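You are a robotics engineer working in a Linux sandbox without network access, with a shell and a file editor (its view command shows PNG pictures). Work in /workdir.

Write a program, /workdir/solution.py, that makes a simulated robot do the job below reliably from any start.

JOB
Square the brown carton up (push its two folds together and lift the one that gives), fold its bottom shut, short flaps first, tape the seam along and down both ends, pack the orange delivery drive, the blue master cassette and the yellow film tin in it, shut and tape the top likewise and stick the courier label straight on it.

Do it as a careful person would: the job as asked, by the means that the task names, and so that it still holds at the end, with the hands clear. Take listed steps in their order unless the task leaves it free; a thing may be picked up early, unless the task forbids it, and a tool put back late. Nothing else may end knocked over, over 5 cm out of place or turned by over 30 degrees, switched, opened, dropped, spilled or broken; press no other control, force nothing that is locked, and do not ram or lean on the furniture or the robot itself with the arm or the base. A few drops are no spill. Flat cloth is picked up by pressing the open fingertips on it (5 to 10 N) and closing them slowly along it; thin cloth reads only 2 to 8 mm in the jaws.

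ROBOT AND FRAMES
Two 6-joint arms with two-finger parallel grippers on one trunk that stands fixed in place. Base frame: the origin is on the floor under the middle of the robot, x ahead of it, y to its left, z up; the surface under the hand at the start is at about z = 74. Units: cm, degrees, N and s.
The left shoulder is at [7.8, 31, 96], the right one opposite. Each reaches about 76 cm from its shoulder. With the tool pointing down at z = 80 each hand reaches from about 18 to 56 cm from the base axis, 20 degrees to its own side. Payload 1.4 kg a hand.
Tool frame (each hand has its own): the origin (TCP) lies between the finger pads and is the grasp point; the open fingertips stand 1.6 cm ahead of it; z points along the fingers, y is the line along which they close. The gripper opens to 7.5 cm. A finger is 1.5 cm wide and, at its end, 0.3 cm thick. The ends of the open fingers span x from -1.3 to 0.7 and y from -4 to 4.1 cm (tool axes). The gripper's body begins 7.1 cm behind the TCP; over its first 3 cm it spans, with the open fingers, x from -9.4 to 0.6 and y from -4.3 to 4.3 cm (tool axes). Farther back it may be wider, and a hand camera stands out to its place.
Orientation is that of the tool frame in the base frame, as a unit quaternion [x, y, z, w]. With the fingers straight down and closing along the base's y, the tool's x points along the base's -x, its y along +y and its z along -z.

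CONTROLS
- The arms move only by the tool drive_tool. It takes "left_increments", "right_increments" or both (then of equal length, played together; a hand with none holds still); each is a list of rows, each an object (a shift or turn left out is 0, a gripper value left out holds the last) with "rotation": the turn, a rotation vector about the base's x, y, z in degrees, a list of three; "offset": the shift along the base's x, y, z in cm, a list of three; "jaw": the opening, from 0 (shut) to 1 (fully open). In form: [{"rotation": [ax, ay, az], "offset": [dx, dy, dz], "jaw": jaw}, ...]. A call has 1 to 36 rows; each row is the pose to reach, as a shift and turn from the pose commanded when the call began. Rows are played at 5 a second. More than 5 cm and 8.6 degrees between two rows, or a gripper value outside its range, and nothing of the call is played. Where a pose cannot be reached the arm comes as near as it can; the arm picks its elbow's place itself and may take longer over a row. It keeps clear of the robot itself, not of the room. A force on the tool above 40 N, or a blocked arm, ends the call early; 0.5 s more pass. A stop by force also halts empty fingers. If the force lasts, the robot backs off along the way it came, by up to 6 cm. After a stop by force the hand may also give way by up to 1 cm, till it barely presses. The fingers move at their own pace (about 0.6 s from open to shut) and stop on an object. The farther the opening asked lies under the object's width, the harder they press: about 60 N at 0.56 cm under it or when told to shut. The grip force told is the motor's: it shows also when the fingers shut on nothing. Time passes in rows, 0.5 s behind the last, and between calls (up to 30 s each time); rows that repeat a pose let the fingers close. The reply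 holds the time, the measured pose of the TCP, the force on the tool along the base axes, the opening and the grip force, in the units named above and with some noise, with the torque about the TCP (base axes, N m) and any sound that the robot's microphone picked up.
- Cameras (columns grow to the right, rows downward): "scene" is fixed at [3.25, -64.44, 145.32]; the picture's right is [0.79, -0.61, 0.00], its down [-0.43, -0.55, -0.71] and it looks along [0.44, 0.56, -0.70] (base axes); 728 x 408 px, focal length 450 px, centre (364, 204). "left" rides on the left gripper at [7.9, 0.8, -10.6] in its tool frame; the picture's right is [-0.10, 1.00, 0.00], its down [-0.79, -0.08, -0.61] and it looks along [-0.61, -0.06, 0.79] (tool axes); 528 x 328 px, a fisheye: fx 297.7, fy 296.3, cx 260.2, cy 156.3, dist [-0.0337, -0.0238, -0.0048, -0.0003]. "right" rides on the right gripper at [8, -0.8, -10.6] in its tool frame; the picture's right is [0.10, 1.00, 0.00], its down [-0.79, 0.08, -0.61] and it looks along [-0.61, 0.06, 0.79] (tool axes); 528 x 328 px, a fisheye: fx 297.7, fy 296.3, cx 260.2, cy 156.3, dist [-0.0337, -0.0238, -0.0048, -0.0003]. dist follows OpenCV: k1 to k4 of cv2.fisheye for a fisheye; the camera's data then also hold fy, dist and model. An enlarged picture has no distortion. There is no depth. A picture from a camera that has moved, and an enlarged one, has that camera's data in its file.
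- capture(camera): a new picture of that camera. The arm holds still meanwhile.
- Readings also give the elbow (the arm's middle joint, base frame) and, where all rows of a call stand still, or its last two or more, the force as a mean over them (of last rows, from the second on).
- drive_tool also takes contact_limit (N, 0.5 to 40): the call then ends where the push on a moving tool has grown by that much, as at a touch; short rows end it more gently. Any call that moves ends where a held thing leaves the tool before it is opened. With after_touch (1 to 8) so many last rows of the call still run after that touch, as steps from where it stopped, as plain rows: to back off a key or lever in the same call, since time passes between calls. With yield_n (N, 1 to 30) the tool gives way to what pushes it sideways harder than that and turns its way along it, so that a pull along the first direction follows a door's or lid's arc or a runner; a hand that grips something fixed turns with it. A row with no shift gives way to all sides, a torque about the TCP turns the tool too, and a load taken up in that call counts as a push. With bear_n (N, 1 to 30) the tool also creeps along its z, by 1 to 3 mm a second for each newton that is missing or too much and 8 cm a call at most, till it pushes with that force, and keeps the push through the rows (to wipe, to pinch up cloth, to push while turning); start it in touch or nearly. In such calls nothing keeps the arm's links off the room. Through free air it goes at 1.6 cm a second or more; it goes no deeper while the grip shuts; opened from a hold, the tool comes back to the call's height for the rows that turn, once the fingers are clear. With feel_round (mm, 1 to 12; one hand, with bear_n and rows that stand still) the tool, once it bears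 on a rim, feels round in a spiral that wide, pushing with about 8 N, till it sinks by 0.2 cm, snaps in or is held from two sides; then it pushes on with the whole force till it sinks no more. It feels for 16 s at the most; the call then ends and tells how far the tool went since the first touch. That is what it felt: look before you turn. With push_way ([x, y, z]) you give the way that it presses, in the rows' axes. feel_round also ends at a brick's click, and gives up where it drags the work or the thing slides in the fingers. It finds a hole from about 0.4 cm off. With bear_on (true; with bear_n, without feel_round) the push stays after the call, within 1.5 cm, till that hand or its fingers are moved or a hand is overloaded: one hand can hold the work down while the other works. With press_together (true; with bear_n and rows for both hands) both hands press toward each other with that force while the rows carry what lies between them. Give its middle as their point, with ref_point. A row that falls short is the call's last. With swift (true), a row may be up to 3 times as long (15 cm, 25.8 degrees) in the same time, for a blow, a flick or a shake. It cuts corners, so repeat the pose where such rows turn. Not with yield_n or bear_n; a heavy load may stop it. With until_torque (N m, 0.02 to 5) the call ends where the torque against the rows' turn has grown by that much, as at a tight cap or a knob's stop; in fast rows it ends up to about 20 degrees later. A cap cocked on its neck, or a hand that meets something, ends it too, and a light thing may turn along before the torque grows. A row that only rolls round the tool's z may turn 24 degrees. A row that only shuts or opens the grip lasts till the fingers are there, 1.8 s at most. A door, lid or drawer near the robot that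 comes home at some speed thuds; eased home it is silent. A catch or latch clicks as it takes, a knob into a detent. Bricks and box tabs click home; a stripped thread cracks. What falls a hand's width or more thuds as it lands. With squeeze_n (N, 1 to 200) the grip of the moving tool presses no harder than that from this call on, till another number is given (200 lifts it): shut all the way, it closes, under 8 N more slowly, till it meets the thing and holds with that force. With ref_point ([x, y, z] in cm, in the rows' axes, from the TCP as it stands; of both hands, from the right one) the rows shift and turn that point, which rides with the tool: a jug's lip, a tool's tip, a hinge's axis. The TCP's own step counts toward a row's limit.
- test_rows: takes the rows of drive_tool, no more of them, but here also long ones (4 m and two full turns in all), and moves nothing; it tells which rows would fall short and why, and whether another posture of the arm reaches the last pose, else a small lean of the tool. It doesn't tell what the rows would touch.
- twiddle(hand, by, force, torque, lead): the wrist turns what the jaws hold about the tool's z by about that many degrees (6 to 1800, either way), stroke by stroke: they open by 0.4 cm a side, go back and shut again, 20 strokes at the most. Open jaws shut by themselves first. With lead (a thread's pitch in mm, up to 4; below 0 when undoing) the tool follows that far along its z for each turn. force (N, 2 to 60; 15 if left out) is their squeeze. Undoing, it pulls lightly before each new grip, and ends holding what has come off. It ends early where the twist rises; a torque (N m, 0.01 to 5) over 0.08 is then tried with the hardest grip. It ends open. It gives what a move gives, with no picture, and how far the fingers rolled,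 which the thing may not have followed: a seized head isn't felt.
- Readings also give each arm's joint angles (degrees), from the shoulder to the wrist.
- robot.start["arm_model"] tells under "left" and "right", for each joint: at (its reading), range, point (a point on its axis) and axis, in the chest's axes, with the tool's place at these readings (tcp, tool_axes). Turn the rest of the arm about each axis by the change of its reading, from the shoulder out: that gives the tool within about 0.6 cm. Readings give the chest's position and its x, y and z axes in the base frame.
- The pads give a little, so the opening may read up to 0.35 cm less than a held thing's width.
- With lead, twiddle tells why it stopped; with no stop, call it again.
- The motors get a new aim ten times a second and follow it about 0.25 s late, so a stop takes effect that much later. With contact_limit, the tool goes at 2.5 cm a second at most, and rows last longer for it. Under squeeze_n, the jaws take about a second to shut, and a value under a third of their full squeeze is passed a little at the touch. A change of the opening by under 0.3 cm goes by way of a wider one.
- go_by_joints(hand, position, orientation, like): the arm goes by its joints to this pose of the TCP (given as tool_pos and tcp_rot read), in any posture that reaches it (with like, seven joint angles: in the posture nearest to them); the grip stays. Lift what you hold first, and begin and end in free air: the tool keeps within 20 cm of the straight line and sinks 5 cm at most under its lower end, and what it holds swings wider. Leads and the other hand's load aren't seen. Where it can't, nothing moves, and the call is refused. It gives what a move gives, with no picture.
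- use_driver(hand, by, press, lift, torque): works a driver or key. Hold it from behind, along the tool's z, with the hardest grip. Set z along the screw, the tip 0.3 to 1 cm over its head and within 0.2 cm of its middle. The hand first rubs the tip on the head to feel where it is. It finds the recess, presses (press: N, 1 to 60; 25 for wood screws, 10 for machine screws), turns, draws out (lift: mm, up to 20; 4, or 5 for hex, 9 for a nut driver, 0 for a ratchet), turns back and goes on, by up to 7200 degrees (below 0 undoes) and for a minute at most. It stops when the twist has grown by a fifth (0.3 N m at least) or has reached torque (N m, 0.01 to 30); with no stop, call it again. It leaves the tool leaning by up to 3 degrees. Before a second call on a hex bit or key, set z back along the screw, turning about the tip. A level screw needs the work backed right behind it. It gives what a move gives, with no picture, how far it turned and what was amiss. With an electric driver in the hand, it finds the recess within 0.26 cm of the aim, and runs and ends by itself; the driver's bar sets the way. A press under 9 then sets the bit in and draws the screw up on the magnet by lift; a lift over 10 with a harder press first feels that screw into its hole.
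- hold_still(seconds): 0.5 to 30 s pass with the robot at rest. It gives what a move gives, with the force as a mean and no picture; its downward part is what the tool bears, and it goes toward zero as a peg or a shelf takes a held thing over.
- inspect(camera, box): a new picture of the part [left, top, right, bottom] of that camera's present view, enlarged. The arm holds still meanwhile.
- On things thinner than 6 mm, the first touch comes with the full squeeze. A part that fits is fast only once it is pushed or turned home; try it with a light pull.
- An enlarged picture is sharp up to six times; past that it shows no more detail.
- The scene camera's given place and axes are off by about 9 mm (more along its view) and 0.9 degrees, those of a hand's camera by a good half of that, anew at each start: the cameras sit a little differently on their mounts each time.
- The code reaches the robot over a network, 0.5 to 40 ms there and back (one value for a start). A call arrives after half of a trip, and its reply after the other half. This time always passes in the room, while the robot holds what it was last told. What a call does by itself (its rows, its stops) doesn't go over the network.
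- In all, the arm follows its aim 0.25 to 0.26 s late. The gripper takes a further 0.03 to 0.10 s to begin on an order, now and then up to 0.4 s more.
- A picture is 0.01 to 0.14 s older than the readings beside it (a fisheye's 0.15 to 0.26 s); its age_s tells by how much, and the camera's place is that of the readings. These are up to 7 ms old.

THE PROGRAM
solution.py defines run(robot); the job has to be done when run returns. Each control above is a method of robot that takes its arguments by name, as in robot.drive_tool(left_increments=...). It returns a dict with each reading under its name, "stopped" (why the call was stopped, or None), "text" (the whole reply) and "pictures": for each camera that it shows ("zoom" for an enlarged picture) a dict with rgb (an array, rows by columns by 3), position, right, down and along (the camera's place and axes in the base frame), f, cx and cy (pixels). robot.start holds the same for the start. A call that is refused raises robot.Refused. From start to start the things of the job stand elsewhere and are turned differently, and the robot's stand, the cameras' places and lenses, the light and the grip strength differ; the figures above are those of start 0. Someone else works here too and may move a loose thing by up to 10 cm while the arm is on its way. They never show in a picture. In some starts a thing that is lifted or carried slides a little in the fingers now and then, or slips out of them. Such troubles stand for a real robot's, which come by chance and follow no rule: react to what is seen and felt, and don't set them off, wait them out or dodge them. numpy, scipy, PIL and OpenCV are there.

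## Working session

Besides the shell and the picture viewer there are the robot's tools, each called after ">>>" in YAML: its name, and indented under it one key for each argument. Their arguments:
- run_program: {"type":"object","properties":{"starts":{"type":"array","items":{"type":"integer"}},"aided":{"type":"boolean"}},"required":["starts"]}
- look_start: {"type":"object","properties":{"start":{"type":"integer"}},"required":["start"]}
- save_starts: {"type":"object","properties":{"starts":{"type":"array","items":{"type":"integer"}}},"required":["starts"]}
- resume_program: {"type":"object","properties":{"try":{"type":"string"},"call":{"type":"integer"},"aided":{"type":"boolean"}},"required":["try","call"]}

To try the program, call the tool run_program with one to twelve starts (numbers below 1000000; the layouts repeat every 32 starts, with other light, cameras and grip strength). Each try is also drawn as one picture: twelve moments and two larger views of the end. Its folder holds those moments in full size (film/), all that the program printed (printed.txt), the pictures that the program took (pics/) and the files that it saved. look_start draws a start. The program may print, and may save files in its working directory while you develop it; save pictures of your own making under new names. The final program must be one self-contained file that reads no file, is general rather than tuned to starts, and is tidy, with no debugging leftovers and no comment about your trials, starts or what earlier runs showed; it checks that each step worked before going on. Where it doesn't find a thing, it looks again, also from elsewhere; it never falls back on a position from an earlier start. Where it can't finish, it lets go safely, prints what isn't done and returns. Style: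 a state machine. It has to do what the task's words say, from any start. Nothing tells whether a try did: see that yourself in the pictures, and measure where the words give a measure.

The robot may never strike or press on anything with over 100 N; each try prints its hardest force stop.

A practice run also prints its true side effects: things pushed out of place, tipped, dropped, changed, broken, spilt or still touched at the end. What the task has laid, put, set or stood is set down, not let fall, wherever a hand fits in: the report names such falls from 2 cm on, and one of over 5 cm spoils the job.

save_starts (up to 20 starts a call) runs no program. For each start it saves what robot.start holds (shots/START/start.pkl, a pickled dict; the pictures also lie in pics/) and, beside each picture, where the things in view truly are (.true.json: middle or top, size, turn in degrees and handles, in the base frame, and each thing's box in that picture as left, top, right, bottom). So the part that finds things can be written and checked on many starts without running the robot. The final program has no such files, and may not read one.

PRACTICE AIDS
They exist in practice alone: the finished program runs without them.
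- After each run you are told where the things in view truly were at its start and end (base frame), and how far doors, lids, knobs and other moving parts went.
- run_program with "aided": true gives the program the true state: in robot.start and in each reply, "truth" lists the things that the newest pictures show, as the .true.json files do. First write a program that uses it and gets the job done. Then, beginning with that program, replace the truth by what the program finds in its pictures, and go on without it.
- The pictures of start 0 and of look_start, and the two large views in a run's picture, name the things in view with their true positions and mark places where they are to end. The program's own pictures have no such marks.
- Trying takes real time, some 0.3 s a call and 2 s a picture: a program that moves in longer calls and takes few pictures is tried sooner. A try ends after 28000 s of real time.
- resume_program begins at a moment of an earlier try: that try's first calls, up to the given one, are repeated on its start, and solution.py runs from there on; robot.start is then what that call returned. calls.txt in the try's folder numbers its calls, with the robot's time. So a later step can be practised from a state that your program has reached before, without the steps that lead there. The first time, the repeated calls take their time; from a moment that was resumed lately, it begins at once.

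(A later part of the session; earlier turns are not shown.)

```bash
cd /workdir && cat src/d*.py src/e*.py
```

```text
# ---------------------------------------------------------------- pictures

def ramp(values, low, high):
    """0 at `low`, rising evenly to 1 at `high`."""
    return np.clip((values - low) / (high - low), 0.0, 1.0)


# Hue is the direction of (log R/G, log G/B) in degrees and strength is its length: (hue from, hue to, least strength).
COLOURS = {"card": (33, 69, 0.27), "red": (-10, 27, 0.45), "orange": (30, 66, 0.55), "yellow": (73, 100, 0.4),
           "blue": (-160, -95, 0.17)}


class View:
    """A picture with its camera. `doubt` is how far the camera may be off, in cm and degrees."""

    def __init__(self, rgb, pose, focal, centre, doubt, dist=None, seen=None, grey=None):
        self.rgb, self.pose, self.focal, self.centre, self.doubt, self.dist = rgb, pose, focal, centre, doubt, dist
        self.seen = np.ones(rgb.shape[:2], np.uint8) if seen is None else seen
        self.smooth = cv2.GaussianBlur(rgb.astype(np.float32), (0, 0), 0.9)
        self.camera = self.angles = None  # which camera took it, and the joints of its arm as read
        logs = np.log(self.smooth + 4)
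        if grey is None:
            pale = logs[(np.abs(np.diff(logs)).max(-1) < 0.25) & (self.smooth.min(-1) > 70)]
            grey = np.median(pale[np.argsort(pale[:, 0] - pale[:, 2])[:len(pale) * 2 // 3]], 0) if len(pale) > 99 else np.full(3, 5.0)
        self.grey = grey  # the table's colour
        red, green = np.moveaxis(-np.diff(logs - grey), -1, 0).astype(np.float32)
        self.hue, self.strength = np.degrees(np.arctan2(green, red)), np.hypot(red, green)
        self.light = np.exp((logs - grey).max(-1)).astype(np.float32)

    @classmethod
    def of(cls, picture, doubt):
        axes = np.array([picture["right"], picture["down"], picture["along"]], float).T
        return cls(np.ascontiguousarray(picture["rgb"]),
                   Pose(picture["position"], Rotation.from_matrix(axes).as_matrix()),
                   vec(picture["f"], picture.get("fy", picture["f"])), vec(picture["cx"], picture["cy"]) - 0.5, doubt,
                   np.array(picture["dist"], float) if picture.get("model") == "fisheye" else None)

    def _bent(self, angle):
        return angle * np.polyval([*self.dist[::-1], 1.0], angle ** 2)

    def project(self, points, pose=None):
        """Pixels of base-frame points."""
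        local = (pose or self.pose).inv() @ points
        if self.dist is None:
            return local[..., :2] / np.maximum(local[..., 2:], 1.0) * self.focal + self.centre
        radius = np.maximum(np.linalg.norm(local[..., :2], axis=-1, keepdims=True), 1e-9)
        angle = np.minimum(np.arctan2(radius, local[..., 2:]), 1.35)
        return local[..., :2] / radius * self._bent(angle) * self.focal + self.centre

    def rays(self, pixels):
        flat = (np.asarray(pixels, float) - self.centre) / self.focal
        if self.dist is not None:
            radius = np.maximum(np.linalg.norm(flat, axis=-1, keepdims=True), 1e-9)
            angles = np.linspace(0, 1.35, 300)
            flat = flat / radius * np.tan(np.interp(radius, self._bent(angles), angles))
        return np.concatenate([flat, np.ones_like(flat[..., :1])], -1) @ self.pose.R.T

    def hide(self, centres, radii):
        """Mark what lies behind these balls as not seen."""
        rows, columns = self.seen.shape
        rays = self.rays(np.stack(np.meshgrid(np.arange(1.5, columns, 4), np.arange(1.5, rows, 4)), -1))
        centres = centres - self.pose.p
        along = rays @ centres.T / np.linalg.norm(rays, axis=-1, keepdims=True)
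        free = (along < np.sqrt(np.maximum((centres ** 2).sum(1) - radii ** 2, 0))).all(-1)
        self.seen &= cv2.resize(free.astype(np.uint8), (columns, rows), interpolation=cv2.INTER_NEAREST)

    def sample(self, points, image=None):
        """An image's values at a grid of base-frame points; 0 outside it."""
        pixels = self.project(points).astype(np.float32)
        return cv2.remap(self.rgb if image is None else image, pixels, None, cv2.INTER_LINEAR)

    def facing(self, point, radius, half=200):
        """The picture as a straight lens aimed at `point` would show it, `radius` cm to all sides."""
        along = unit(point - self.pose.p)
        right = unit(np.cross(self.pose.R[:, 1], along))
        axes = np.array([right, np.cross(along, right), along]).T
        steps = np.arange(-half, half + 1) * radius / half
        grid = point + np.stack(np.meshgrid(steps, steps), -1) @ axes[:, :2].T
        focal = np.linalg.norm(point - self.pose.p) * half / radius
        seen = cv2.erode(self.sample(grid, self.seen), np.ones((5, 5), np.uint8))
        return View(self.sample(grid), Pose(self.pose.p, axes), vec(focal, focal), vec(half, half), self.doubt,
                    seen=seen, grey=self.grey)

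    def colour(self, name):
        """For each pixel, from -1 (not that colour) to 1 (that colour); 0 where it is hidden."""
        if name == "dark":
            share = np.minimum(ramp(self.light, 0.85, 0.65), ramp(self.strength, 0.5, 0.3))
        elif name == "pale":
            share = np.minimum(ramp(self.light, 0.7, 0.9), ramp(self.strength, 0.4, 0.25))
        else:
            low, high, least = COLOURS[name]
            red, green = ramp(self.smooth[..., 0], 230, 252), ramp(self.smooth[..., 1], 225, 250)
            high, least = high + 20 * red + 15 * green, least + (0.2 - least) * green  # clipped, a colour is yellower and paler
            share = np.min([ramp(self.hue, low - 4, low + 4), ramp(self.hue, high + 4, high - 4),
                            ramp(self.strength, 0.7 * least, 1.3 * least)], 0)
            if name == "yellow":  # in glare it cannot be told from white
                share = np.maximum(share, 0.5 * ramp(self.smooth[..., :2].min(-1), 246, 251))
        return (2 * share - 1) * self.seen

    def area(self, colour, frame, length, width):
        """How many square cm of a rectangle round a frame's origin show a colour."""
        return length * width * (self.sample(frame @ sheet(length, width), self.colour(colour)) > 0).mean()


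class Sighting:
    """One view's part in a fit: the camera's correction, and where the thing's outlines show in the picture."""

    SPACING, WINDOW = 5.0, 4

    def __init__(self, view, patches):
        self.view, self.patches = view, [(view.colour(name), chosen) for name, chosen in patches.items()]
        self.shift, self.spread = np.zeros(6), np.repeat(view.doubt, 3)
        self.ends = self.shares = self.normals = self.targets = self.weights = None

    def camera(self, shift):
        return Pose(self.view.pose.p + shift[:3], from_rotvec(shift[3:]) @ self.view.pose.R)

    def silhouette(self, parts, chosen, shift):
        """The mask that the chosen parts cover, all corners' pixels, and the outlines as pairs of corner numbers."""
        mask, edges = np.zeros(self.view.seen.shape, np.uint8), []
        corners = self.view.project(np.vstack(parts), self.camera(shift)).astype(np.float32)
        firsts = np.cumsum([0] + [len(part) for part in parts])
        for k in chosen:
            hull = firsts[k] + cv2.convexHull(corners[firsts[k]:firsts[k + 1]], returnPoints=False).ravel()
            cv2.fillConvexPoly(mask, np.round(corners[hull] * 16).astype(np.int32), 1, shift=4)
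            edges += zip(hull, [*hull[1:], hull[0]])
        return mask, corners, np.array(edges)

    def cover(self, parts, shift):
        """How much of their own colour the patches cover, less what they cover of other colours."""
        total, free = 0.0, True
        for colour, chosen in reversed(self.patches):
            mask = self.silhouette(parts, chosen, shift)[0] > 0
            total, free = total + colour[mask & free].sum(), free & ~mask
        return total

    def trace(self, parts, reach):
        found = [self.trace_patch(parts, reach, *patch) for patch in self.patches]
        self.ends, self.shares, self.normals, self.targets, self.weights = map(np.concatenate, zip(*found))

    def trace_patch(self, parts, reach, colour, chosen):
        """Look across the expected outline, `reach` pixels each way, for where the colour ends."""
        mask, corners, edges = self.silhouette(parts, chosen, self.shift)
        along = corners[edges[:, 1]] - corners[edges[:, 0]]
        lengths = np.linalg.norm(along, axis=1) + 1e-6
        places = np.interp(np.arange(0, lengths.sum() * 0.999, self.SPACING), np.r_[0, lengths.cumsum()], np.arange(len(edges) + 1))
        edge, share = places.astype(int), places[:, None] % 1
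        pixels = corners[edges[edge, 0]] + share * along[edge]
        normals = along[edge, ::-1] * (1, -1) / lengths[edge, None]
        steps = np.arange(-reach - self.WINDOW - 1, reach + self.WINDOW + 2)
        grid = (pixels[:, None] + steps[:, None] * normals[:, None]).astype(np.float32)
        covered, seen, colour, rgb = (cv2.remap(image, grid, None, cv2.INTER_LINEAR)
                                      for image in (mask, self.view.seen, colour, self.view.smooth))
        kernel = -np.sign(np.arange(-self.WINDOW, self.WINDOW + 1.0))[None] / (2 * self.WINDOW)
        seen = cv2.erode(seen, np.ones(kernel.shape, np.uint8))
        fall = np.maximum(cv2.filter2D(colour, -1, kernel), 0) * seen * (np.abs(steps) <= reach)
        slope = np.linalg.norm(np.gradient(rgb, axis=1), axis=-1)
        score = fall * slope * np.exp(-0.5 * (steps / reach) ** 2)
        peak = slope ** 3 * (np.abs(steps - steps[score.argmax(1), None]) <= 2) + 1e-9
        targets = (pixels * normals).sum(1) + peak @ steps / peak.sum(1)
        weights = ramp(fall[np.arange(len(fall)), score.argmax(1)], 0.15, 0.5)
        outer = (covered[:, (steps >= 2) & (steps <= 5)].max(1) == 0) & (seen[:, len(steps) // 2] > 0)
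        return [found[outer] for found in (edges[edge], share, normals, targets, weights)]

    def misses(self, corners, shift):
        points = corners[self.ends[:, 0]] * (1 - self.shares) + corners[self.ends[:, 1]] * self.shares
        return (self.view.project(points, self.camera(shift)) * self.normals).sum(1) - self.targets


def climb(score, values, steps, scales=(4, 2, 1)):
    """Values near the given ones with the highest score, found by ever smaller steps."""
    best = score(values)
    for scale in scales:
        for _ in range(6):
            before = best
            for step in np.vstack([steps, -steps]) * scale:
                if (tried := score(values + step)) > best:
                    values, best = values + step, tried
            if best == before:
                break
    return values


def refine(sightings, shape, guess, ties, reaches=(14, 10, 7, 5, 4, 3), levers=None):
    """Fit a shape's values and the cameras' corrections to the outlines; returns them with the share that agrees.

    `ties` weigh how far the values stray from the guess; `levers` tell what correction they call for in each camera.
    """
    values, size = np.array(guess, float), len(guess)
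    for reach in reaches:
        for sighting in sightings:
            sighting.trace(shape(values), reach)
        for _ in range(2):
            corners = [np.vstack(shape(values + step)) for step in 0.01 * np.eye(size + 1, size)]
            rows, rests = [ties @ np.eye(size, size + 6 * len(sightings))], [ties @ (values - guess)]
            for k, sighting in enumerate(sightings):
                misses = sighting.misses(corners[-1], sighting.shift)
                lever = levers[k] if levers else np.zeros((6, size))
                J = np.zeros((rows[0].shape[1], len(misses) + 6))
                J[:size] = np.hstack([[(sighting.misses(moved, sighting.shift) - misses) / 0.01 for moved in corners[:-1]], -lever.T])
                J[size + 6 * k:][:6] = np.hstack([[(sighting.misses(corners[-1], sighting.shift + step) - misses) / 0.01
                                                   for step in 0.01 * np.eye(6)], np.eye(6)])
                trust = np.r_[np.sqrt(sighting.weights) / (1 + (3 * misses / reach) ** 2) / (1.5 + 0.3 * reach), 1 / sighting.spread]
                rows.append((J * trust).T)
                rests.append(np.r_[misses, sighting.shift - lever @ values] * trust)
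            J = np.vstack(rows)
            step = np.linalg.solve(J.T @ J, -J.T @ np.concatenate(rests))
            values += step[:size]
            for sighting, change in zip(sightings, step[size:].reshape(-1, 6)):
                sighting.shift = sighting.shift + change
    corners = np.vstack(shape(values))
    agrees = np.concatenate([(np.abs(s.misses(corners, s.shift)) < 2.0) * s.weights for s in sightings])
    return values, agrees.sum() / max(len(agrees), 30)
# ---------------------------------------------------------------- finding things

def finger_parts(opening):
    """The fingers as the hand's camera sees them, in the tool frame."""
    sections = ((1.6, 0.3, 0.17, -0.7), (0.9, 0.5, 0.28, -1.4), (-2, 0.6, 0.8, -3.2), (-5, 0.65, 2.05, -5.1), (-6.3, 0.65, 2.25, -6.1))
    rings = np.array([[(front, thick, z), (back, 0, z), (front, 0.4 * thick, z)] for z, front, thick, back in sections]) + opening / 2 * Y
    return [np.vstack(some) * (1, side, 1) for side in (1, -1) for some in (rings[:3], rings[2:])]


class Eyes:
    """Takes pictures and finds the things in them."""

    # How far off things may be: an arm's joints, its seat's shift and tilt, and its camera's turn; the scene camera's pose.
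    FIXES = {**dict.fromkeys(HANDS, (0.5, 0.8, 0.5, 3, 2, 3, 1.2, 0.6, 0.6, 0.4, 1.2, 0.4, 0.4, 0.4)),
             "scene": (0.7, 0.7, 0.7, 0.5, 0.5, 0.5)}
    CELL = 0.5
    MAP = np.stack(np.meshgrid(np.arange(16, 100, CELL), np.arange(-80, 65, CELL), TABLE, indexing="ij"), -1)[:, :, 0]

    def __init__(self, arms, pilot):
        self.arms, self.pilot = arms, pilot
        self.mount = {}  # each camera's pose, a hand's in its tool frame
        self.fixes = {camera: np.zeros(len(spread)) for camera, spread in self.FIXES.items()}
        self.front = None  # x of the table's front edge
        self.worktop = self.bare = None  # on the map: where the job's things may lie, and the distance to other things

    # ---- pictures

    def view(self, camera, picture):
        """A picture just taken, with the camera where the calibration puts it and the robot's own parts marked."""
        arms, view = self.arms, View.of(picture, (0.2, 0.2) if camera == "scene" else (0.15, 0.35))
        view.camera = camera
        if camera in HANDS:
            fingers = finger_parts(max(arms.width(camera), 0))
            view.pose = self.mount.get(camera) or arms.read_pose(camera).inv() @ view.pose
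            view.seen[int(view.project(vec(0.6, 0, -5.8))[1]):] = 0
            sighting = Sighting(view, {"dark": range(4)})
            if camera not in self.mount:
                sighting.spread = np.repeat((0.35, 0.2), 3)
                refine([sighting], lambda _: fingers, vec(0), np.eye(1), (25, 18, 14, 10, 7, 5, 4, 3))
            view.seen &= 1 - cv2.dilate(sighting.silhouette(fingers, range(4), sighting.shift)[0], np.ones((11, 11), np.uint8))
            view.pose, view.angles = sighting.camera(sighting.shift), arms.joints(camera) - arms.model[camera].bias
        self.mount.setdefault(camera, view.pose)
        self.place(view)
        for hand in set(HANDS) - {camera}:
            centres, radii = self.pilot.balls(hand, arms.joints(hand), arms.width(hand), laden=False)
            links = np.vstack([np.linspace(end, centres[-1], 9) for end in (arms.model[hand].points[0], centres[-4])])
            view.hide(np.vstack([centres, links]), np.r_[radii + 1.8, [5.0] * len(links)])
        return view

    def place(self, view):
        """Set a view's pose by the calibration; returns how it shifts and turns with each of its camera's fixes."""
        fixes, mount = self.fixes[view.camera], self.mount[view.camera]
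        if view.camera not in HANDS:
            view.pose = Pose(mount.p + fixes[:3], from_rotvec(fixes[3:]) @ mount.R)
            return np.eye(6)
        model = self.arms.model[view.camera]
        model.bias = fixes[:6].copy()
        model.seat = placing(model.points[0], model.points[0] + fixes[6:9], from_rotvec([*fixes[9:11], 0]))
        tool, points, axes = model.chain(view.angles + model.bias)
        view.pose = tool @ Pose(R=from_rotvec(fixes[11:])) @ mount
        points, axes = np.vstack([points, points[[0, 0]], [tool.p] * 3]), np.vstack([axes, X, Y, tool.R.T])
        return np.insert(np.hstack([np.radians(np.cross(axes, view.pose.p - points)), axes]), 6, np.eye(3, 6), 0).T

    def look(self, cameras):
        self.arms.rest()
        return [self.view(camera, self.arms.robot.capture(camera=camera)["pictures"][camera]) for camera in cameras]

    def lookout(self, targets, radius, aside=0, lean=10):
        """Take the hands to where their cameras see the targets past the open fingers, and take their pictures."""
        pilot, step, distance = self.pilot, {}, 22 + 0.9 * radius

        def plan(hand, yaw, pitch, share):
            sight = vec(8.0, 0, -10.6) + share * distance * turn(Y, -np.clip(20 + radius, 25, 34)) @ Z
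            axes = turn(Z, pilot.outward(hand, targets[hand]) - SIDE[hand] * yaw) @ turn(Y, -pitch) @ DOWN
            return [{**step, hand: placing(sight, targets[hand], axes)}]

        for hand in targets:
            (step,) = pilot.steps(plan, pilot.solids(), OPENING, hand=[hand], share=(1.0, 0.85, 1.2, 1.45),
                                  yaw=sorted(range(-60, 61, 15), key=lambda yaw: abs(yaw - aside)),
                                  pitch=sorted(range(-20, 41, 10), key=lambda pitch: abs(pitch - lean)))
        pilot.go(step, dict.fromkeys(targets, OPENING))
        return self.look(targets)

    def mosaic(self, views, colour, height):
        """On the map, from -1 to 1, how well the views agree on a colour at a height over the table."""
        grid, votes, weights = self.MAP + height * Z, 0.0, 0.0
        for view in views:
            sharpness = (view.focal[0] / np.linalg.norm(grid - view.pose.p, axis=-1) / view.doubt[0]) ** 2
            votes = votes + sharpness * view.sample(grid, view.colour(colour))
            weights = weights + sharpness * view.sample(grid, view.seen.astype(np.float32))
        return votes / (weights + 3.0)

    # ---- finding one thing

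    def search(self, thing, views, allowed, rest):
        """The values, with x and y where the map allows, at which a thing's patches match the views best from above."""
        parts = thing.parts([0, 0, 0, *rest])
        count = int((np.linalg.norm(np.vstack(parts)[:, :2], axis=1).max() + 3) / self.CELL)
        steps = np.arange(-count, count + 1) * self.CELL
        grid = slab(steps, steps, [0]).reshape(len(steps), len(steps), 3)
        layers, taken = [], np.False_
        for colour, chosen in reversed(thing.patches.items()):
            columns = Solids([np.vstack([parts[k] * (1, 1, 0) + z * Z for z in (-99, 99)]) for k in chosen])
            distance = columns.distance(grid)
            inside, ring = distance < 0, (distance > 1) & (distance < 3) & (colour != "pale")
            template = (inside & ~taken) / (inside & ~taken).sum() - 0.5 * ring / max(ring.sum(), 1)
            layers.append((self.mosaic(views, colour, parts[chosen[0]][:, 2].max() - TABLE), template))
            taken = inside | taken
        best = (-math.inf, None)
        for yaw in thing.YAWS:
            spin = cv2.getRotationMatrix2D((count, count), yaw, 1)
            scores = sum(cv2.filter2D(votes, -1, cv2.warpAffine(template, spin, template.shape), borderType=cv2.BORDER_CONSTANT)
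                         for votes, template in layers) + 9 * allowed
            if scores.max() > best[0]:
                best = (scores.max(), vec(*self.MAP.reshape(-1, 3)[scores.argmax(), :2], yaw, *rest))
        return best[1]

    @staticmethod
    def sightings(thing, views, values, spare=3.0, detail=10):
        middle, radius = thing.bounds(values)
        cuts = [view.facing(middle, radius + spare, int(detail * min(radius + spare, 20))) for view in views]
        return [Sighting(cut, thing.patches) for cut in cuts if cut.seen.mean() > 0.25]

    def fit(self, thing, views, guess):
        """The share of a thing's outline that agrees with the views near a guess, and its values there."""
        size, rough = len(guess), self.sightings(thing, views, guess, 6.0, 3)
        guess = climb(lambda tried: sum(sighting.cover(parts, sighting.shift) for parts in [thing.parts(tried)] for sighting in rough),
                      np.array(guess, float), np.diag((0.4, 0.4, 2.5, 2.5)[:size]))
        sightings = self.sightings(thing, views, guess)
        ties = np.diag(1 / vec(3, 3, 15, 10)[:size])
        return refine(sightings, thing.parts, guess, ties, (10, 7, 5, 4, 3))[::-1] if sightings else (0.0, guess)

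    def measure(self, thing, views, allowed=None):
        """Bring a thing's values up to date from the views, searching near it or where allowed; tells if they show it."""
        fits = [self.fit(thing, views, thing.values)]
        if fits[0][0] < 0.75:
            if allowed is None:
                allowed = np.linalg.norm(self.MAP - thing.frame.p, axis=-1) < 14
            fits += [self.fit(thing, views, self.search(thing, views, allowed, rest)) for rest in thing.variants()]
        share, values = max(fits, key=lambda fit: fit[0])
        if share > 0.4:
            thing.values = values
        return share > 0.4

    def locate(self, thing, hands=HANDS):
        """Look at a thing, from other sides and over the whole table if need be; returns the views that show it."""
        for aside, lean, wider in ((0, 10, 0), (35, 0, 8), (-35, 20, 8), (0, 0, 4), (20, 25, 0)):
            if wider == 4:
                thing.values = self.search(thing, self.look_round(), self.worktop, thing.values[3:])
            middle, radius = thing.bounds()
            views = self.lookout(dict.fromkeys(hands, middle), radius + wider, aside, lean)
            if len(hands) > 1 or wider:
                views += self.look(["scene"])
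            if self.measure(thing, views) and np.linalg.norm(thing.bounds()[0] - middle) < 4 + wider:
                return views
        raise Trouble(f"the {thing.name} was not found")

    @staticmethod
    def find_label(views, frame):
        """How well the colourless label stands out from the carton near a frame, from -1 to 1, and its yaw in the frame."""
        grid = sheet(12, 8)
        template = np.clip(4 * (np.abs(grid) - (5, 2.8, 1)).max(-1), -1, 1)
        colours = [(2 * ramp(view.strength, 0.2, 0.4) - 1) * view.seen for view in views]

        def match(values):
            points = frame @ Pose((*values[:2], 0), turn(Z, values[2])) @ grid
            return np.mean([template * view.sample(points, colour) for view, colour in zip(views, colours)])

        values = climb(match, np.zeros(3), np.diag((0.15, 0.15, 0.7)))
        return match(values), values[2]

    # ---- the first look round

    def look_round(self):
        return (self.lookout({"left": vec(54, 30, TABLE), "right": vec(52, -42, TABLE)}, 24, lean=5) + self.look(["scene"]) +
                self.lookout({"left": vec(60, 12, TABLE), "right": vec(56, -8, TABLE)}, 28, lean=10))

    def calibrate(self, carton, views):
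        """Find the flat carton and the errors of the arms and cameras together; returns the share of outline that agrees."""
        for first in (True, False):
            parts, (middle, _) = carton.parts(), carton.bounds()
            sightings, levers, ties = [], [], [np.diag(1 / np.concatenate([(9, 9, 30), *self.FIXES.values()]))]
            for view in views:
                lever = np.hstack([np.zeros((6, 3))] + [self.place(view) if camera == view.camera else np.zeros((6, len(fixes)))
                                                        for camera, fixes in self.fixes.items()])
                if view.camera in HANDS:  # the fingertips lie near where they are read
                    to_tool = view.pose.R @ self.mount[view.camera].inv().p
                    ties.append((lever[:3] + np.cross(np.radians(lever[3:]), to_tool, axis=0)) / 1.2)
                whole = Sighting(view, carton.patches)
                shift = climb(lambda tried: whole.cover(parts, tried), np.zeros(6), np.eye(6)[3:]) if first else np.zeros(6)
                sighting = Sighting(view.facing(view.pose @ (whole.camera(shift).inv() @ middle), 24, 220), carton.patches)
                sighting.shift, sighting.spread = shift, sighting.spread * (1.0 if first else 0.4)
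                sightings.append(sighting)
                levers.append(lever)
            values, share = refine(sightings, lambda tried: carton.parts([*tried[:3], carton.FLAT]),
                                   np.r_[carton.values[:3], -np.concatenate(list(self.fixes.values()))], np.vstack(ties),
                                   (25, 18, 14, 10, 7, 5) if first else (10, 7, 5, 4, 3), levers)
            carton.values[:3] = values[:3]
            for fixes, change in zip(self.fixes.values(), np.split(values[3:], (14, 28))):
                fixes += change
        return share

    def survey(self, carton, others):
        """Find the carton and calibrate on it; then map the table and find the other things roughly."""
        arms = self.arms
        views = [] if self.mount else [self.view(camera, picture) for camera, picture in arms.robot.start["pictures"].items()]
        views += self.look_round()
        carton.values = self.search(carton, views, self.MAP[..., 0] < 66, [carton.FLAT])
        close = []
        for aside, lean in ((0, 5), (45, -10), (40, 30), (-40, 30), (-45, -5)):
            close += self.lookout(dict.fromkeys(HANDS, carton.bounds()[0]), 16, aside, lean)
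        if self.calibrate(carton, close + [view for view in views if view.camera == "scene"]) < 0.55:
            self.fixes = {camera: 0 * fixes for camera, fixes in self.fixes.items()}
            raise Trouble("the flat carton was not found")
        views += close
        for view in views:
            self.place(view)
        arms.aim = {hand: arms.pose(hand) for hand in HANDS}
        pale, (x, y, _) = self.mosaic(views, "pale", 0), np.moveaxis(self.MAP, -1, 0)
        self.front = x[np.argmax((pale > 0.2).mean(1) > 0.25), 0]
        self.worktop = (x > self.front) & (x < self.front + 48) & (y < 40)
        for thing in others:
            thing.values = self.search(thing, views, self.worktop, [])
        known = (self.pilot.solids().distance(self.MAP + 0.5 * Z) < 5) & self.worktop
        bare = cv2.medianBlur(((pale > -0.3) & (x > self.front) | known).astype(np.uint8), 9)
        self.bare = cv2.distanceTransform(bare, cv2.DIST_L2, 5) * self.CELL

    def bare_table(self, points):
        """How far points are from the table's edges and from what lies on it besides the job's things."""
        cells = np.clip(np.round((points - self.MAP[0, 0])[..., :2] / self.CELL).astype(int), 0, np.subtract(self.bare.shape, 1))
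        return self.bare[cells[..., 0], cells[..., 1]]
```

```bash
cd /workdir && cat exp/a2.py tools/build.py tools/ed.py; grep '^!' runs/076_*/log.txt
```

```text
# whole job with real vision; logs errors against the truth (if aided)
import functools, builtins
def instrument(job,s):
    E=job.eyes; aided=bool(s.T); inner=E.measure; fit=E.fit; F=[]
    def f(*a): r=fit(*a); F.append(r); return r
    def measure(t,views,*a):
        F.clear(); ok=inner(t,views,*a); sh,v=max(F,key=lambda r:r[0]); e=0*v
        if aided:
            try: e=v-true_values(s.T,s.fresh,t); e[2]=wrap(e[2],180)*(t.name!='film tin')
            except Exception: pass
        if not ok or sh<.5 or (abs(e)>vec(2.5,1.5,5,6,15)[:len(e)]).any(): log('  #%d see %s %s %.2f err %s'%(s.n,t.name.split()[-1],'' if ok else 'NO',sh,f1(e)))
        print(s.n,t.name,'%.2f'%sh,f1(e),file=open('shares.txt','a'))
        return ok
    E.measure,E.fit=measure,f
    sight=Taper.sight
    def logged(self,*views):
        before=self.lid; sight(self,*views); log('  #%d sight shift %.1f roller'%(s.n,(before.inv()@self.lid.p)[1]),f1(self.roller())); aided and status(job,'  ')
    Taper.sight=logged; check=Taper.check
    Taper.check=staticmethod(lambda u,n,w:(log('  #%d'%s.n,w,''.join('.x'[int(k)] for k in u)),check(u,n,w)))
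    fl=E.find_label; E.find_label=lambda *a:(lambda r:(log('  #%d label %.2f skew %.1f'%(s.n,*r)),r)[1])(fl(*a))
    ar=View.area; View.area=lambda v,c,*a:(lambda r:(print(s.n,'area',c,'%.1f'%r,file=open('shares.txt','a')),r)[1])(ar(v,c,*a))
    pu=job.arms.push
    def push(*a):
        import sys; r=pu(*a)
        if sys._getframe(1).f_code.co_name=='feel': print(s.n,'feel',f1(r),file=open('shares.txt','a'))
        return r
    job.arms.push=push; lg=job.arms.lag
    job.arms.lag=lambda:(lambda r:(print(s.n,'lag %.1f'%r,file=open('shares.txt','a')),r)[1])(lg())
    globals()['print']=lambda *a,**k: builtins.print(*a,**k) if 'file' in k else (log('!! #%d'%s.n,*a),aided and ':' in str(a[0]) and 'Not done' not in a[0] and status(job,'  '))
    def wrapstate(name):
        g=getattr(job,name)
        @functools.wraps(g)
        def state():
            t0=time.process_time(); nxt=g()
            if aided: status(job,'== %s'%name)
            else: log('#%d t%.0f == %s'%(s.n,job.arms.reading['t'],name))
            snapshot(job,nxt and nxt.__name__); s.save()
            if name=='plan': log('  front %.0f flat'%E.front,f1(job.flat_place.p[:2],0),'tape',f1(job.tape_place.p[:2],0),'%.0f'%heading(job.tape_place.R[:,0]),'pack',f1(job.pack_place.p[:2],0),'%.0f'%heading(job.pack_place.R[:,0]))
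            if name=='look_inside' and aided and not job.unpacked:
                B,_=true_box(s.T,s.fresh); log('  ',[f1(B.inv()@s.T[TRUE_NAME[t.name]]['centre'])+' t%.0f'%s.T[TRUE_NAME[t.name]]['tilt'] for t in job.items if t not in job.unpacked])
            if name in OPT.get('v','').split(','): snap(s,job.carton.bounds()[0],18)
            return None if name==OPT.get('u') else nxt
        setattr(job,name,state)
    for n in STATES: 
        if hasattr(job,n): wrapstate(n)
    if 'r' in OPT:
        left=[int(OPT['r'])]; rec=job.recover
        def recover(*a):
            left[0]-=1
            if left[0]<0: snap(s,job.carton.bounds()[0],25); return False
            return rec(*a)
        job.recover=recover
STATES='survey turn_gun plan clear lay_out square_up widen stand_up spread_flaps short_flaps long_flaps take_gun tape lay_gun_down check_tape turn_over pack look_inside take_label stick_label check_label tidy'.split()
def main(s):
    job=Job(s); instrument(job,s); trace_moves(job,OPT.get('t','').split(','))
    if s.saved: name=restore(job,s.saved); job.survey=getattr(job,OPT.get('s') or name)
    job.run(); log('cpu %.0f'%time.process_time())
import sys,glob
# build.py exp/file.py [run call]
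src=''.join(open(f).read()+'\n\n' for f in sorted(glob.glob('/workdir/src/*.py')))
OPT={a[1:].split('=')[0]:a.split('=')[1] for a in sys.argv if a[0]=='-'}; sys.argv=[a for a in sys.argv if a[0]!='-']
res=(int(sys.argv[2].split(':')[0]),int(sys.argv[3]),(sys.argv[2]+':*').split(':')[1]) if len(sys.argv)>3 else None
src+='\nREPLICA=False\nRESUME=%r\nOPT=%r\n'%(res,OPT)+open(sys.argv[1]).read()+'''

def run(robot):
    s = Spy(robot, RESUME)
    try: main(s)
    except Exception:
        import traceback, sys; log('!', repr(sys.exc_info()[1]), ['%s:%d' % (f.name, f.lineno) for f in traceback.extract_tb(sys.exc_info()[2])[2:]])
    finally: s.save()
'''
open('/workdir/solution.py','w').write(src); compile(src,'solution.py','exec')
def sub(f,a,b):
    f=__import__('glob').glob('/workdir/src/%s_*.py'%f)[0] if len(f)==1 else f
    s=open(f).read(); assert s.count(a)==1,(f,a[:60],s.count(a)); open(f,'w').write(s.replace(a,b))
def between(f,a,b,new):
    """replace from the start of a up to (not including) b"""
    f=__import__('glob').glob('/workdir/src/%s_*.py'%f)[0] if len(f)==1 else f
    s=open(f).read(); assert s.count(a)==1,(f,a,s.count(a)); i=s.index(a); j=s.index(b,i+len(a)) if b else len(s); open(f,'w').write(s[:i]+new+s[j:])
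runs/076_start32/log.txt:!! #149 widen: the carton did not open
runs/076_start32/log.txt:!! #354 pack: stopped in row 3 (left hand): the held thing left the tool; the commanded pose is now the measured one
runs/076_start32/log.txt:!! #355 recover: stopped in row 1 (left hand): the held thing left the tool; the commanded pose is now the measured one
runs/076_start36/log.txt:!! #144 square_up: the carton did not open
runs/076_start36/log.txt:!! #211 widen: the carton did not open
runs/076_start36/log.txt:!! #546 tape: stopped in row 1 (right hand): the held thing left the tool; the commanded pose is now the measured one
runs/076_start38/log.txt:!! #131 widen: the carton did not open
runs/076_start38/log.txt:!! #277 tape: the tape did not take on the near end
runs/076_start38/log.txt:!! #298 long_flaps: a flap did not fold
runs/076_start39/log.txt:!! #142 square_up: the carton did not open
runs/076_start39/log.txt:!! #329 lay_gun_down: a pose was out of reach
runs/076_start39/log.txt:!! #585 tape: a pose was out of reach
runs/076_start39/log.txt:!! #630 long_flaps: a flap did not fold
runs/076_start39/log.txt:!! #647 long_flaps: a flap did not fold
runs/076_start39/log.txt:!! #648 Not done: long_flaps and the steps after it.
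runs/076_start40/log.txt:!! #174 square_up: the carton did not open
runs/076_start40/log.txt:!! #650 stick_label: stopped in row 12 (right hand): the force on the tool passed its limit at 40 N (the readings are from after the stop); the commanded pose is now the measured one
runs/076_start42/log.txt:!! #143 square_up: the carton did not open
runs/076_start42/log.txt:!! #260 stand_up: the carton was not found
runs/076_start42/log.txt:!! #264 recover: a pose was out of reach
runs/076_start42/log.txt:!! #303 stand_up: a pose was out of reach
runs/076_start42/log.txt:!! #338 stand_up: a pose was out of reach
runs/076_start42/log.txt:!! #363 widen: stopped in row 8 (left hand): the force on the tool passed its limit at 40 N (the readings are from after the stop); the commanded pose is now the measured one
runs/076_start42/log.txt:!! #364 Not done: widen and the steps after it.
runs/076_start66/log.txt:!! #154 square_up: the carton did not open
runs/076_start66/log.txt:!! #214 widen: the carton did not open
runs/076_start67/log.txt:!! #173 widen: stopped in row 13 (left hand): the force on the tool passed its limit at 40 N (the readings are from after the stop); the commanded pose is now the measured one
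```

```bash
cd /workdir && cat tools/play.py; cat exp/r1.py; ls runs/076_start39 | head -20
```

```text
exec(open('/workdir/tools/lib.py').read())
class Play:
    """A recorded run: views by call number."""
    def __init__(s,run,st):
        s.key=(run,st); s.rec=load_rec(s.key); s.start=dict(s.rec[0]['reply']); d=rundir(s.key)
        s.start['pictures']={c:dict(p,rgb=cv2.imread(next(f for f in (d+'/my/000_%s.png'%c,d+'/pics/000_%s.png'%c,'/workdir/shots/%d/pics/000_%s.png'%(st,c)) if os.path.exists(f)))[:,:,::-1].copy()) for c,p in s.start['pictures'].items()}
        s.job=Job(s); s.E=s.job.eyes; s.A=s.job.arms; s.first=[s.E.view(c,p) for c,p in s.start['pictures'].items()]
        s.shots=[k for k,r in s.rec.items() if r['name'] in('capture','inspect')]; s.at=0
    def view(s,k):
        s.A.reading=next(s.rec[j]['reply'] for j in range(k,-1,-1) if j in s.rec and 'left_tool_pos' in s.rec[j]['reply'])
        return s.E.view(s.rec[k]['args']['camera'],load_pic(s.key,k,s.rec))
    def truth(s,thing,k=9999):
        T=truth_upto(s.rec,k); T['label0']=next(truth_of(r)['courier label'] for r in s.rec.values() if 'courier label' in truth_of(r))
        return true_values(T,set(truth_of(s.rec[k])) if k in s.rec else T,thing)
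    def state(s,k):
        s.exact=True; return restore(s.job,next(s.rec[j]['state'] for j in range(k,-1,-1) if j in s.rec and 'state' in s.rec[j]))
    def feed(s):
        def look(cams):
            out=[s.view(k) for k in s.shots[s.at:s.at+len(cams)]]; s.at+=len(cams); return out
        s.E.look=look; s.job.pilot.go=lambda *a,**k:None
def show(s,parts,txt='',size=200):
    V=s.view; im=V.rgb[:,:,::-1].copy(); im[V.seen==0]//=2; k=size/im.shape[0]; im=cv2.resize(im,None,fx=k,fy=k,interpolation=cv2.INTER_AREA)
    for (_,ch),col in zip(s.patches,((0,255,0),(255,0,255))):
        m=cv2.resize(s.silhouette(parts,ch,s.shift)[0],im.shape[1::-1]); cv2.drawContours(im,cv2.findContours(m,cv2.RETR_LIST,cv2.CHAIN_APPROX_NONE)[0],-1,col,1)
    cv2.putText(im,txt,(2,12),0,.45,(0,255,255)); return im
KEEP=[]; _refine=refine
def refine(sightings,shape,*a,**k):
    r=_refine(sightings,shape,*a,**k); KEEP.append((sightings,shape(r[0]),r[1])); return r
def trace(run,st,a,b,k0=None):
    P=Play(run,st); P.state(k0 or b); P.T={}
    for k in range(a,b+1):
        r=P.rec.get(k)
        if not r or r['name']!='drive_tool': continue
        P.A.reading=r['reply']; P.n=k; P.T=truth_upto(P.rec,k); P.fresh=set(truth_of(r)); y=r['reply']
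        print('#%d n%d'%(k,max(len(r['args'].get(h+'_increments',[])) for h in HANDS)),*['%s %s F%s'%(h[0],f1(P.A.tip(h)-74*Z),f1(y[h+'_force'],0)) for h in HANDS],Spy.carton(P),y.get('heard') or '')
def guntrace(run,st,a,b):
    P=Play(run,st); P.state(b)
    for k in range(a,b+1):
        r=P.rec.get(k)
        if not r or r['name']!='drive_tool' or 'red tape gun' not in truth_of(r): continue
        A=P.A; A.reading=r['reply']; T=truth_upto(P.rec,k); g=T['red tape gun']; c=np.array(g['centre']); E=A.pose('right')@Gun.TAPING_HOLD.inv()
        B,_=true_box(T); B=Pose(B.p+4.98*Z,turn(Z,wrap(heading(B.R[:,0])-30,180)+30)); d=E.R.T@(c-g['handles'][0])
        R=Rotation.align_vectors([unit(c-g['handles'][0])],[E.R@unit(vec(9.35,1.75,0))])[0].as_matrix()@E.R
        print('#%d'%k,'read',f1(B.inv()@(E@Gun.ROLLER)),'true',f1(B.inv()@(c+R@vec(14.1,-5,0))),'handle',f1(E.inv()@g['handles'][0]),'dir %.1f %.1f'%(heading(d)-10.6,heading(d[::2])),'w%.2f'%A.width('right'),'g%.0f'%r['reply']['right_grip_force'],r['reply'].get('heard') or '')
def main(s):
    job=Job(s); E=job.eyes; R=s._r; lay=R.lay; m=R.m
    def measure(thing,hands=None): thing.values=true_values(s.T,s.fresh,thing); return True
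    V=type('V',(),dict(area=lambda *a:9)); E.look=lambda c:[V()]; E.find_label=lambda *a:(1,0); Taper.sight=lambda *a:None; Taper.check=staticmethod(lambda *a:None)
    def survey(*a):
        for t in all_things(job): measure(t)
        E.front=lay['table'][0]
    sh=R.T0.get('yellow t-shirt',{}).get('centre',[lay['table'][0]+26,56.3])
    def bare(p): return np.min([p[...,0]-lay['table'][0],lay['table'][0]+41-p[...,0],np.maximum(sh[1]-10-p[...,1],sh[0]-14-p[...,0])],0)
    E.measure,E.survey,E.bare_table=measure,survey,bare
    trace_moves(job,OPT.get('t','').split(','))
    def drag(item,way):
        b=m.body(TRUE_NAME[item.name]); R.d.qpos[m.jnt_qposadr[b.jntadr[0]]:][:2]=way[-1][:2]/100; s.hold_still(seconds=.1); measure(item)
    job.drag=drag
    tape=job.tape
    def square_up():
        c=job.carton; R.put(c.frame@Pose(.4*Z,turn(X,90))@Pose(6.5*spoke(132)),48); s.hold_still(seconds=.1); measure(c); E.locate(c); return job.stand_up
    job.square_up=square_up
    def taped():
        for w in('left','right','front','back'):
            j=w+(' top flap' if job.carton.floored else ' bottom flap')
            if w in('front','back'): m.joint(j).range[:]=(1.555,1.575)
        q=R.d.joint('left wall').qpos[0]; m.joint('left wall').range[:]=(q-.01,q+.01)
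        return tape()
    job.tape=taped
    def until(job,name):
        if name=='plan': log('  flat',f1(job.flat_place.p[:2]),'tape',f1(job.tape_place.p[:2]),'%.0f'%heading(job.tape_place.R[:,0]),'pack',f1(job.pack_place.p[:2]),'%.0f'%heading(job.pack_place.R[:,0]))
        if name=='clear': log('  ',[f1(t.values[:2],0) for t in job.items])
        if name=='pack':
            B,_=true_box(s.T); log('  ',[f1(B.inv()@s.T[TRUE_NAME[t.name]]['centre'])+' t%.0f'%s.T[TRUE_NAME[t.name]]['tilt'] for t in job.items if t not in job.unpacked])
        if name in OPT.get('v','').split(','): snap(s,true_box(s.T)[0].p,25)
        return name==OPT.get('u')
    drive(job,job.survey,until); log('! done t%.0f n%d'%(job.arms.reading['t'],s.n))
calls.txt
film
film.png
log.txt
my
pics
printed.txt
rec.pkl
shares.txt
solution.py
```

```bash
cd /workdir && sed -n 1,110p src/z_dev.py
```

```text
# ---------------- development only ----------------
import pickle, os, time, glob
np.set_printoptions(precision=2, suppress=True, linewidth=200)
_LOG = None
def log(*a):
    global _LOG
    if _LOG is None: _LOG = open('log.txt', 'a')
    print(*a, file=_LOG, flush=True)

class Spy:
    """Wraps robot: numbers calls, keeps truth, saves everything."""
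    def __init__(self, robot, resume=None):
        self._r = robot; self.Refused = robot.Refused; self.start = dict(robot.start); self.n = 0
        self.T = {}; self.rec = []; self.saved = None
        if resume:
            d = glob.glob('/workdir/runs/%03d_start%s' % (resume[0], resume[2]))[0]; self.n = resume[1]
            self.rec = [r for r in pickle.load(open(d + '/rec.pkl', 'rb')) if r['n'] <= self.n]
            if 'arm_model' not in self.start: self.start['arm_model'] = self.rec[0]['reply']['arm_model']
            for r in self.rec:
                self._truth(r['reply'])
            for r in self.rec[::-1]:
                if 'left_tool_pos' in r['reply']:
                    for k, v in r['reply'].items(): self.start.setdefault(k, v)
                    break
            self.saved = next((r['state'] for r in self.rec[::-1] if 'state' in r), None); self.exact = 'state' in self.rec[-1]
        else:
            os.makedirs('my', exist_ok=True)
            for c, p in self.start.get('pictures', {}).items():
                if 'rgb' in p: cv2.imwrite('my/000_%s.png' % c, p['rgb'][:, :, ::-1])
            self.rec.append(dict(n=0, name='start', args={}, reply=self._strip(self.start)))
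        self._truth(self.start)
    def _strip(self, r):
        r = dict(r); r['pictures'] = {c: {k: v for k, v in p.items() if k != 'rgb'} for c, p in r.get('pictures', {}).items()}
        return r
    def _truth(self, r):
        self.fresh = set()
        for t in r.get('truth', []) or []:
            n = t['name'].replace('brown carton ', '').replace('brown ', ''); self.T[n] = t; self.fresh.add(n)
    def __getattr__(self, name):
        f = getattr(self._r, name)
        def call(**k):
            try: r = f(**k)
            except self.Refused as e:
                self.n += 1; log('REFUSED', name, e); raise
            self.n += 1; self._truth(r)
            self.rec.append(dict(n=self.n, name=name, args=k, reply=self._strip(r)))
            for c, p in r.get('pictures', {}).items():
                os.makedirs('my', exist_ok=True); cv2.imwrite('my/%03d_%s.png' % (self.n, k.get('camera', c)), p['rgb'][:, :, ::-1])
            if r.get('stopped'): log('  #%d stopped: %s' % (self.n, r['stopped']))
            for line in r['text'].split('\n'):
                if not line.startswith(('t:', 'left_', 'right_', 'chest', 'taken', 'stops so far', 'heard: rip')) and 'joints allow' not in line and 'times; it' not in line and line != r.get('stopped'): log('  #%d' % self.n, line[:200])
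            return r
        return call
    def save(self):
        pickle.dump(self.rec, open('rec.pkl', 'wb'))
    def carton(self):
        T = self.T
        def a(n): return ('%d' % T[n]['now'] + ('' if n in self.fresh else '?')) if n in T else '-'
        if 'left wall' not in T: return ''
        try: B, th = true_box(T, self.fresh)
        except Exception: return 'box?'
        return ('box %s y%.0f r%.0f p%.0f th%.0f bot %s top %s' % (','.join('%.1f' % x for x in B.p), heading(B.R[:, 0]) - 90, math.degrees(math.asin(B.R[2, 0])), math.degrees(math.atan2(B.R[2, 1], B.R[2, 2])), th,
            '/'.join(a(w + ' bottom flap') for w in ('left', 'right', 'front', 'back')), '/'.join(a(w + ' top flap') for w in ('left', 'right', 'front', 'back')))).replace('/-', '/0', 2 * ('right top flap' not in T)).replace('/0?', '/0').replace(' 0?', ' 0').replace(' bot 0/0/0/0', '').replace(' top 0/0/0/0', '')

def proj(p,P):
    d=P-p['position']; z=d@p['along']; return p['cx']+p['f']*(d@p['right'])/z, p['cy']+p['f']*(d@p['down'])/z
def snap(s,c,cm=22):
    sc=s.rec[0]['reply']['pictures']['scene']; c=np.array(c,float)
    w=min(203,cm*sc['f']/((c-sc['position'])@sc['along']))
    u,v=proj(sc,c); u=min(max(u,w*1.78),728-w*1.78); v=min(max(v,w),408-w)
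    return s.inspect(camera='scene',box=[int(u-w*1.78),int(v-w),int(u+w*1.78),int(v+w)])

def true_box(T, names=None):
    """Carton frame from truth: x to left wall, y front->back, z to top; origin at centre. Returns pose, shear angle."""
    names = names if names is not None else T
    th = next((T[w]['now'] if w != 'back wall' else 180 - T[w]['now'] for w in ('left wall', 'right wall', 'back wall') if w in names), T['left wall']['now'])
    d = vec(-math.cos(math.radians(th)), math.sin(math.radians(th)), 0); n = vec(d[1], -d[0], 0)
    mid = {'front': -6.5 * d - .175 * Y, 'back': 6.5 * d + .175 * Y, 'left': 10 * X + .175 * n, 'right': -10 * X - .175 * n}
    a, b = [], []
    for k, m in mid.items():
        w = 'carton' if k == 'front' else k + ' wall'
        if w in names: a.append(m); b.append(T[w]['centre'])
        for e, sg in (('top', 1), ('bottom', -1)):
            f = '%s %s flap' % (k, e)
            if f in names: a.append(m + sg * (4.8 if k in ('front', 'back') else 4.45) * Z); b.append(T[f]['pivot'])
    a, b = np.array(a), np.array(b)
    R = Rotation.align_vectors(b - b.mean(0), a - a.mean(0))[0].as_matrix()
    return Pose(b.mean(0) - R @ a.mean(0), R), th


def f1(v, n=1): return ','.join('%.*f' % (n, x) for x in v)
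TRUE_NAME = {'delivery drive': 'orange delivery drive', 'film tin': 'yellow film tin', 'master cassette': 'blue master cassette', 'tape gun': 'red tape gun'}
def true_values(T, fresh, thing, lying=None):
    if thing.name == 'carton':
        try: B, th = true_box(T, fresh); assert len([n for n in fresh if 'flap' in n or 'wall' in n]) > 3
        except Exception: B, th = true_box(T)
        if thing.lying if lying is None else lying: return vec(*(B @ (-6.5 * spoke(180 - th)))[:2], heading(B.R[:, 0]), th)
        return vec(*B.p[:2], heading(B.R[:, 0]), th if B.R[2, 2] > 0 else 180 - th)
    if thing.name == 'label feeder':
        t = T.setdefault('label0', T['courier label']); return vec(*t['centre'][:2], t['yaw'] + 90)
    t = T[TRUE_NAME[thing.name]]; p = np.array(t['centre'], float)
    if thing.name == 'tape gun': p = p + turn(Z, t['yaw']) @ vec(3.4, .85, 0)
    return vec(*p[:2], t.get('yaw', 0))

def status(job, tag=''):
    A = job.arms; s = A.robot; t = '#%d t%.0f %s ' % (s.n, A.reading['t'], tag)
    try: B, th = true_box(s.T, s.fresh)
    except Exception: B = Pose()
    if abs(B.R[2, 2]) > 0.97: B = Pose(B.p + 4.98 * Z, turn(Z, wrap(heading(B.R[:, 0]) - 30, 180) + 30))
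```

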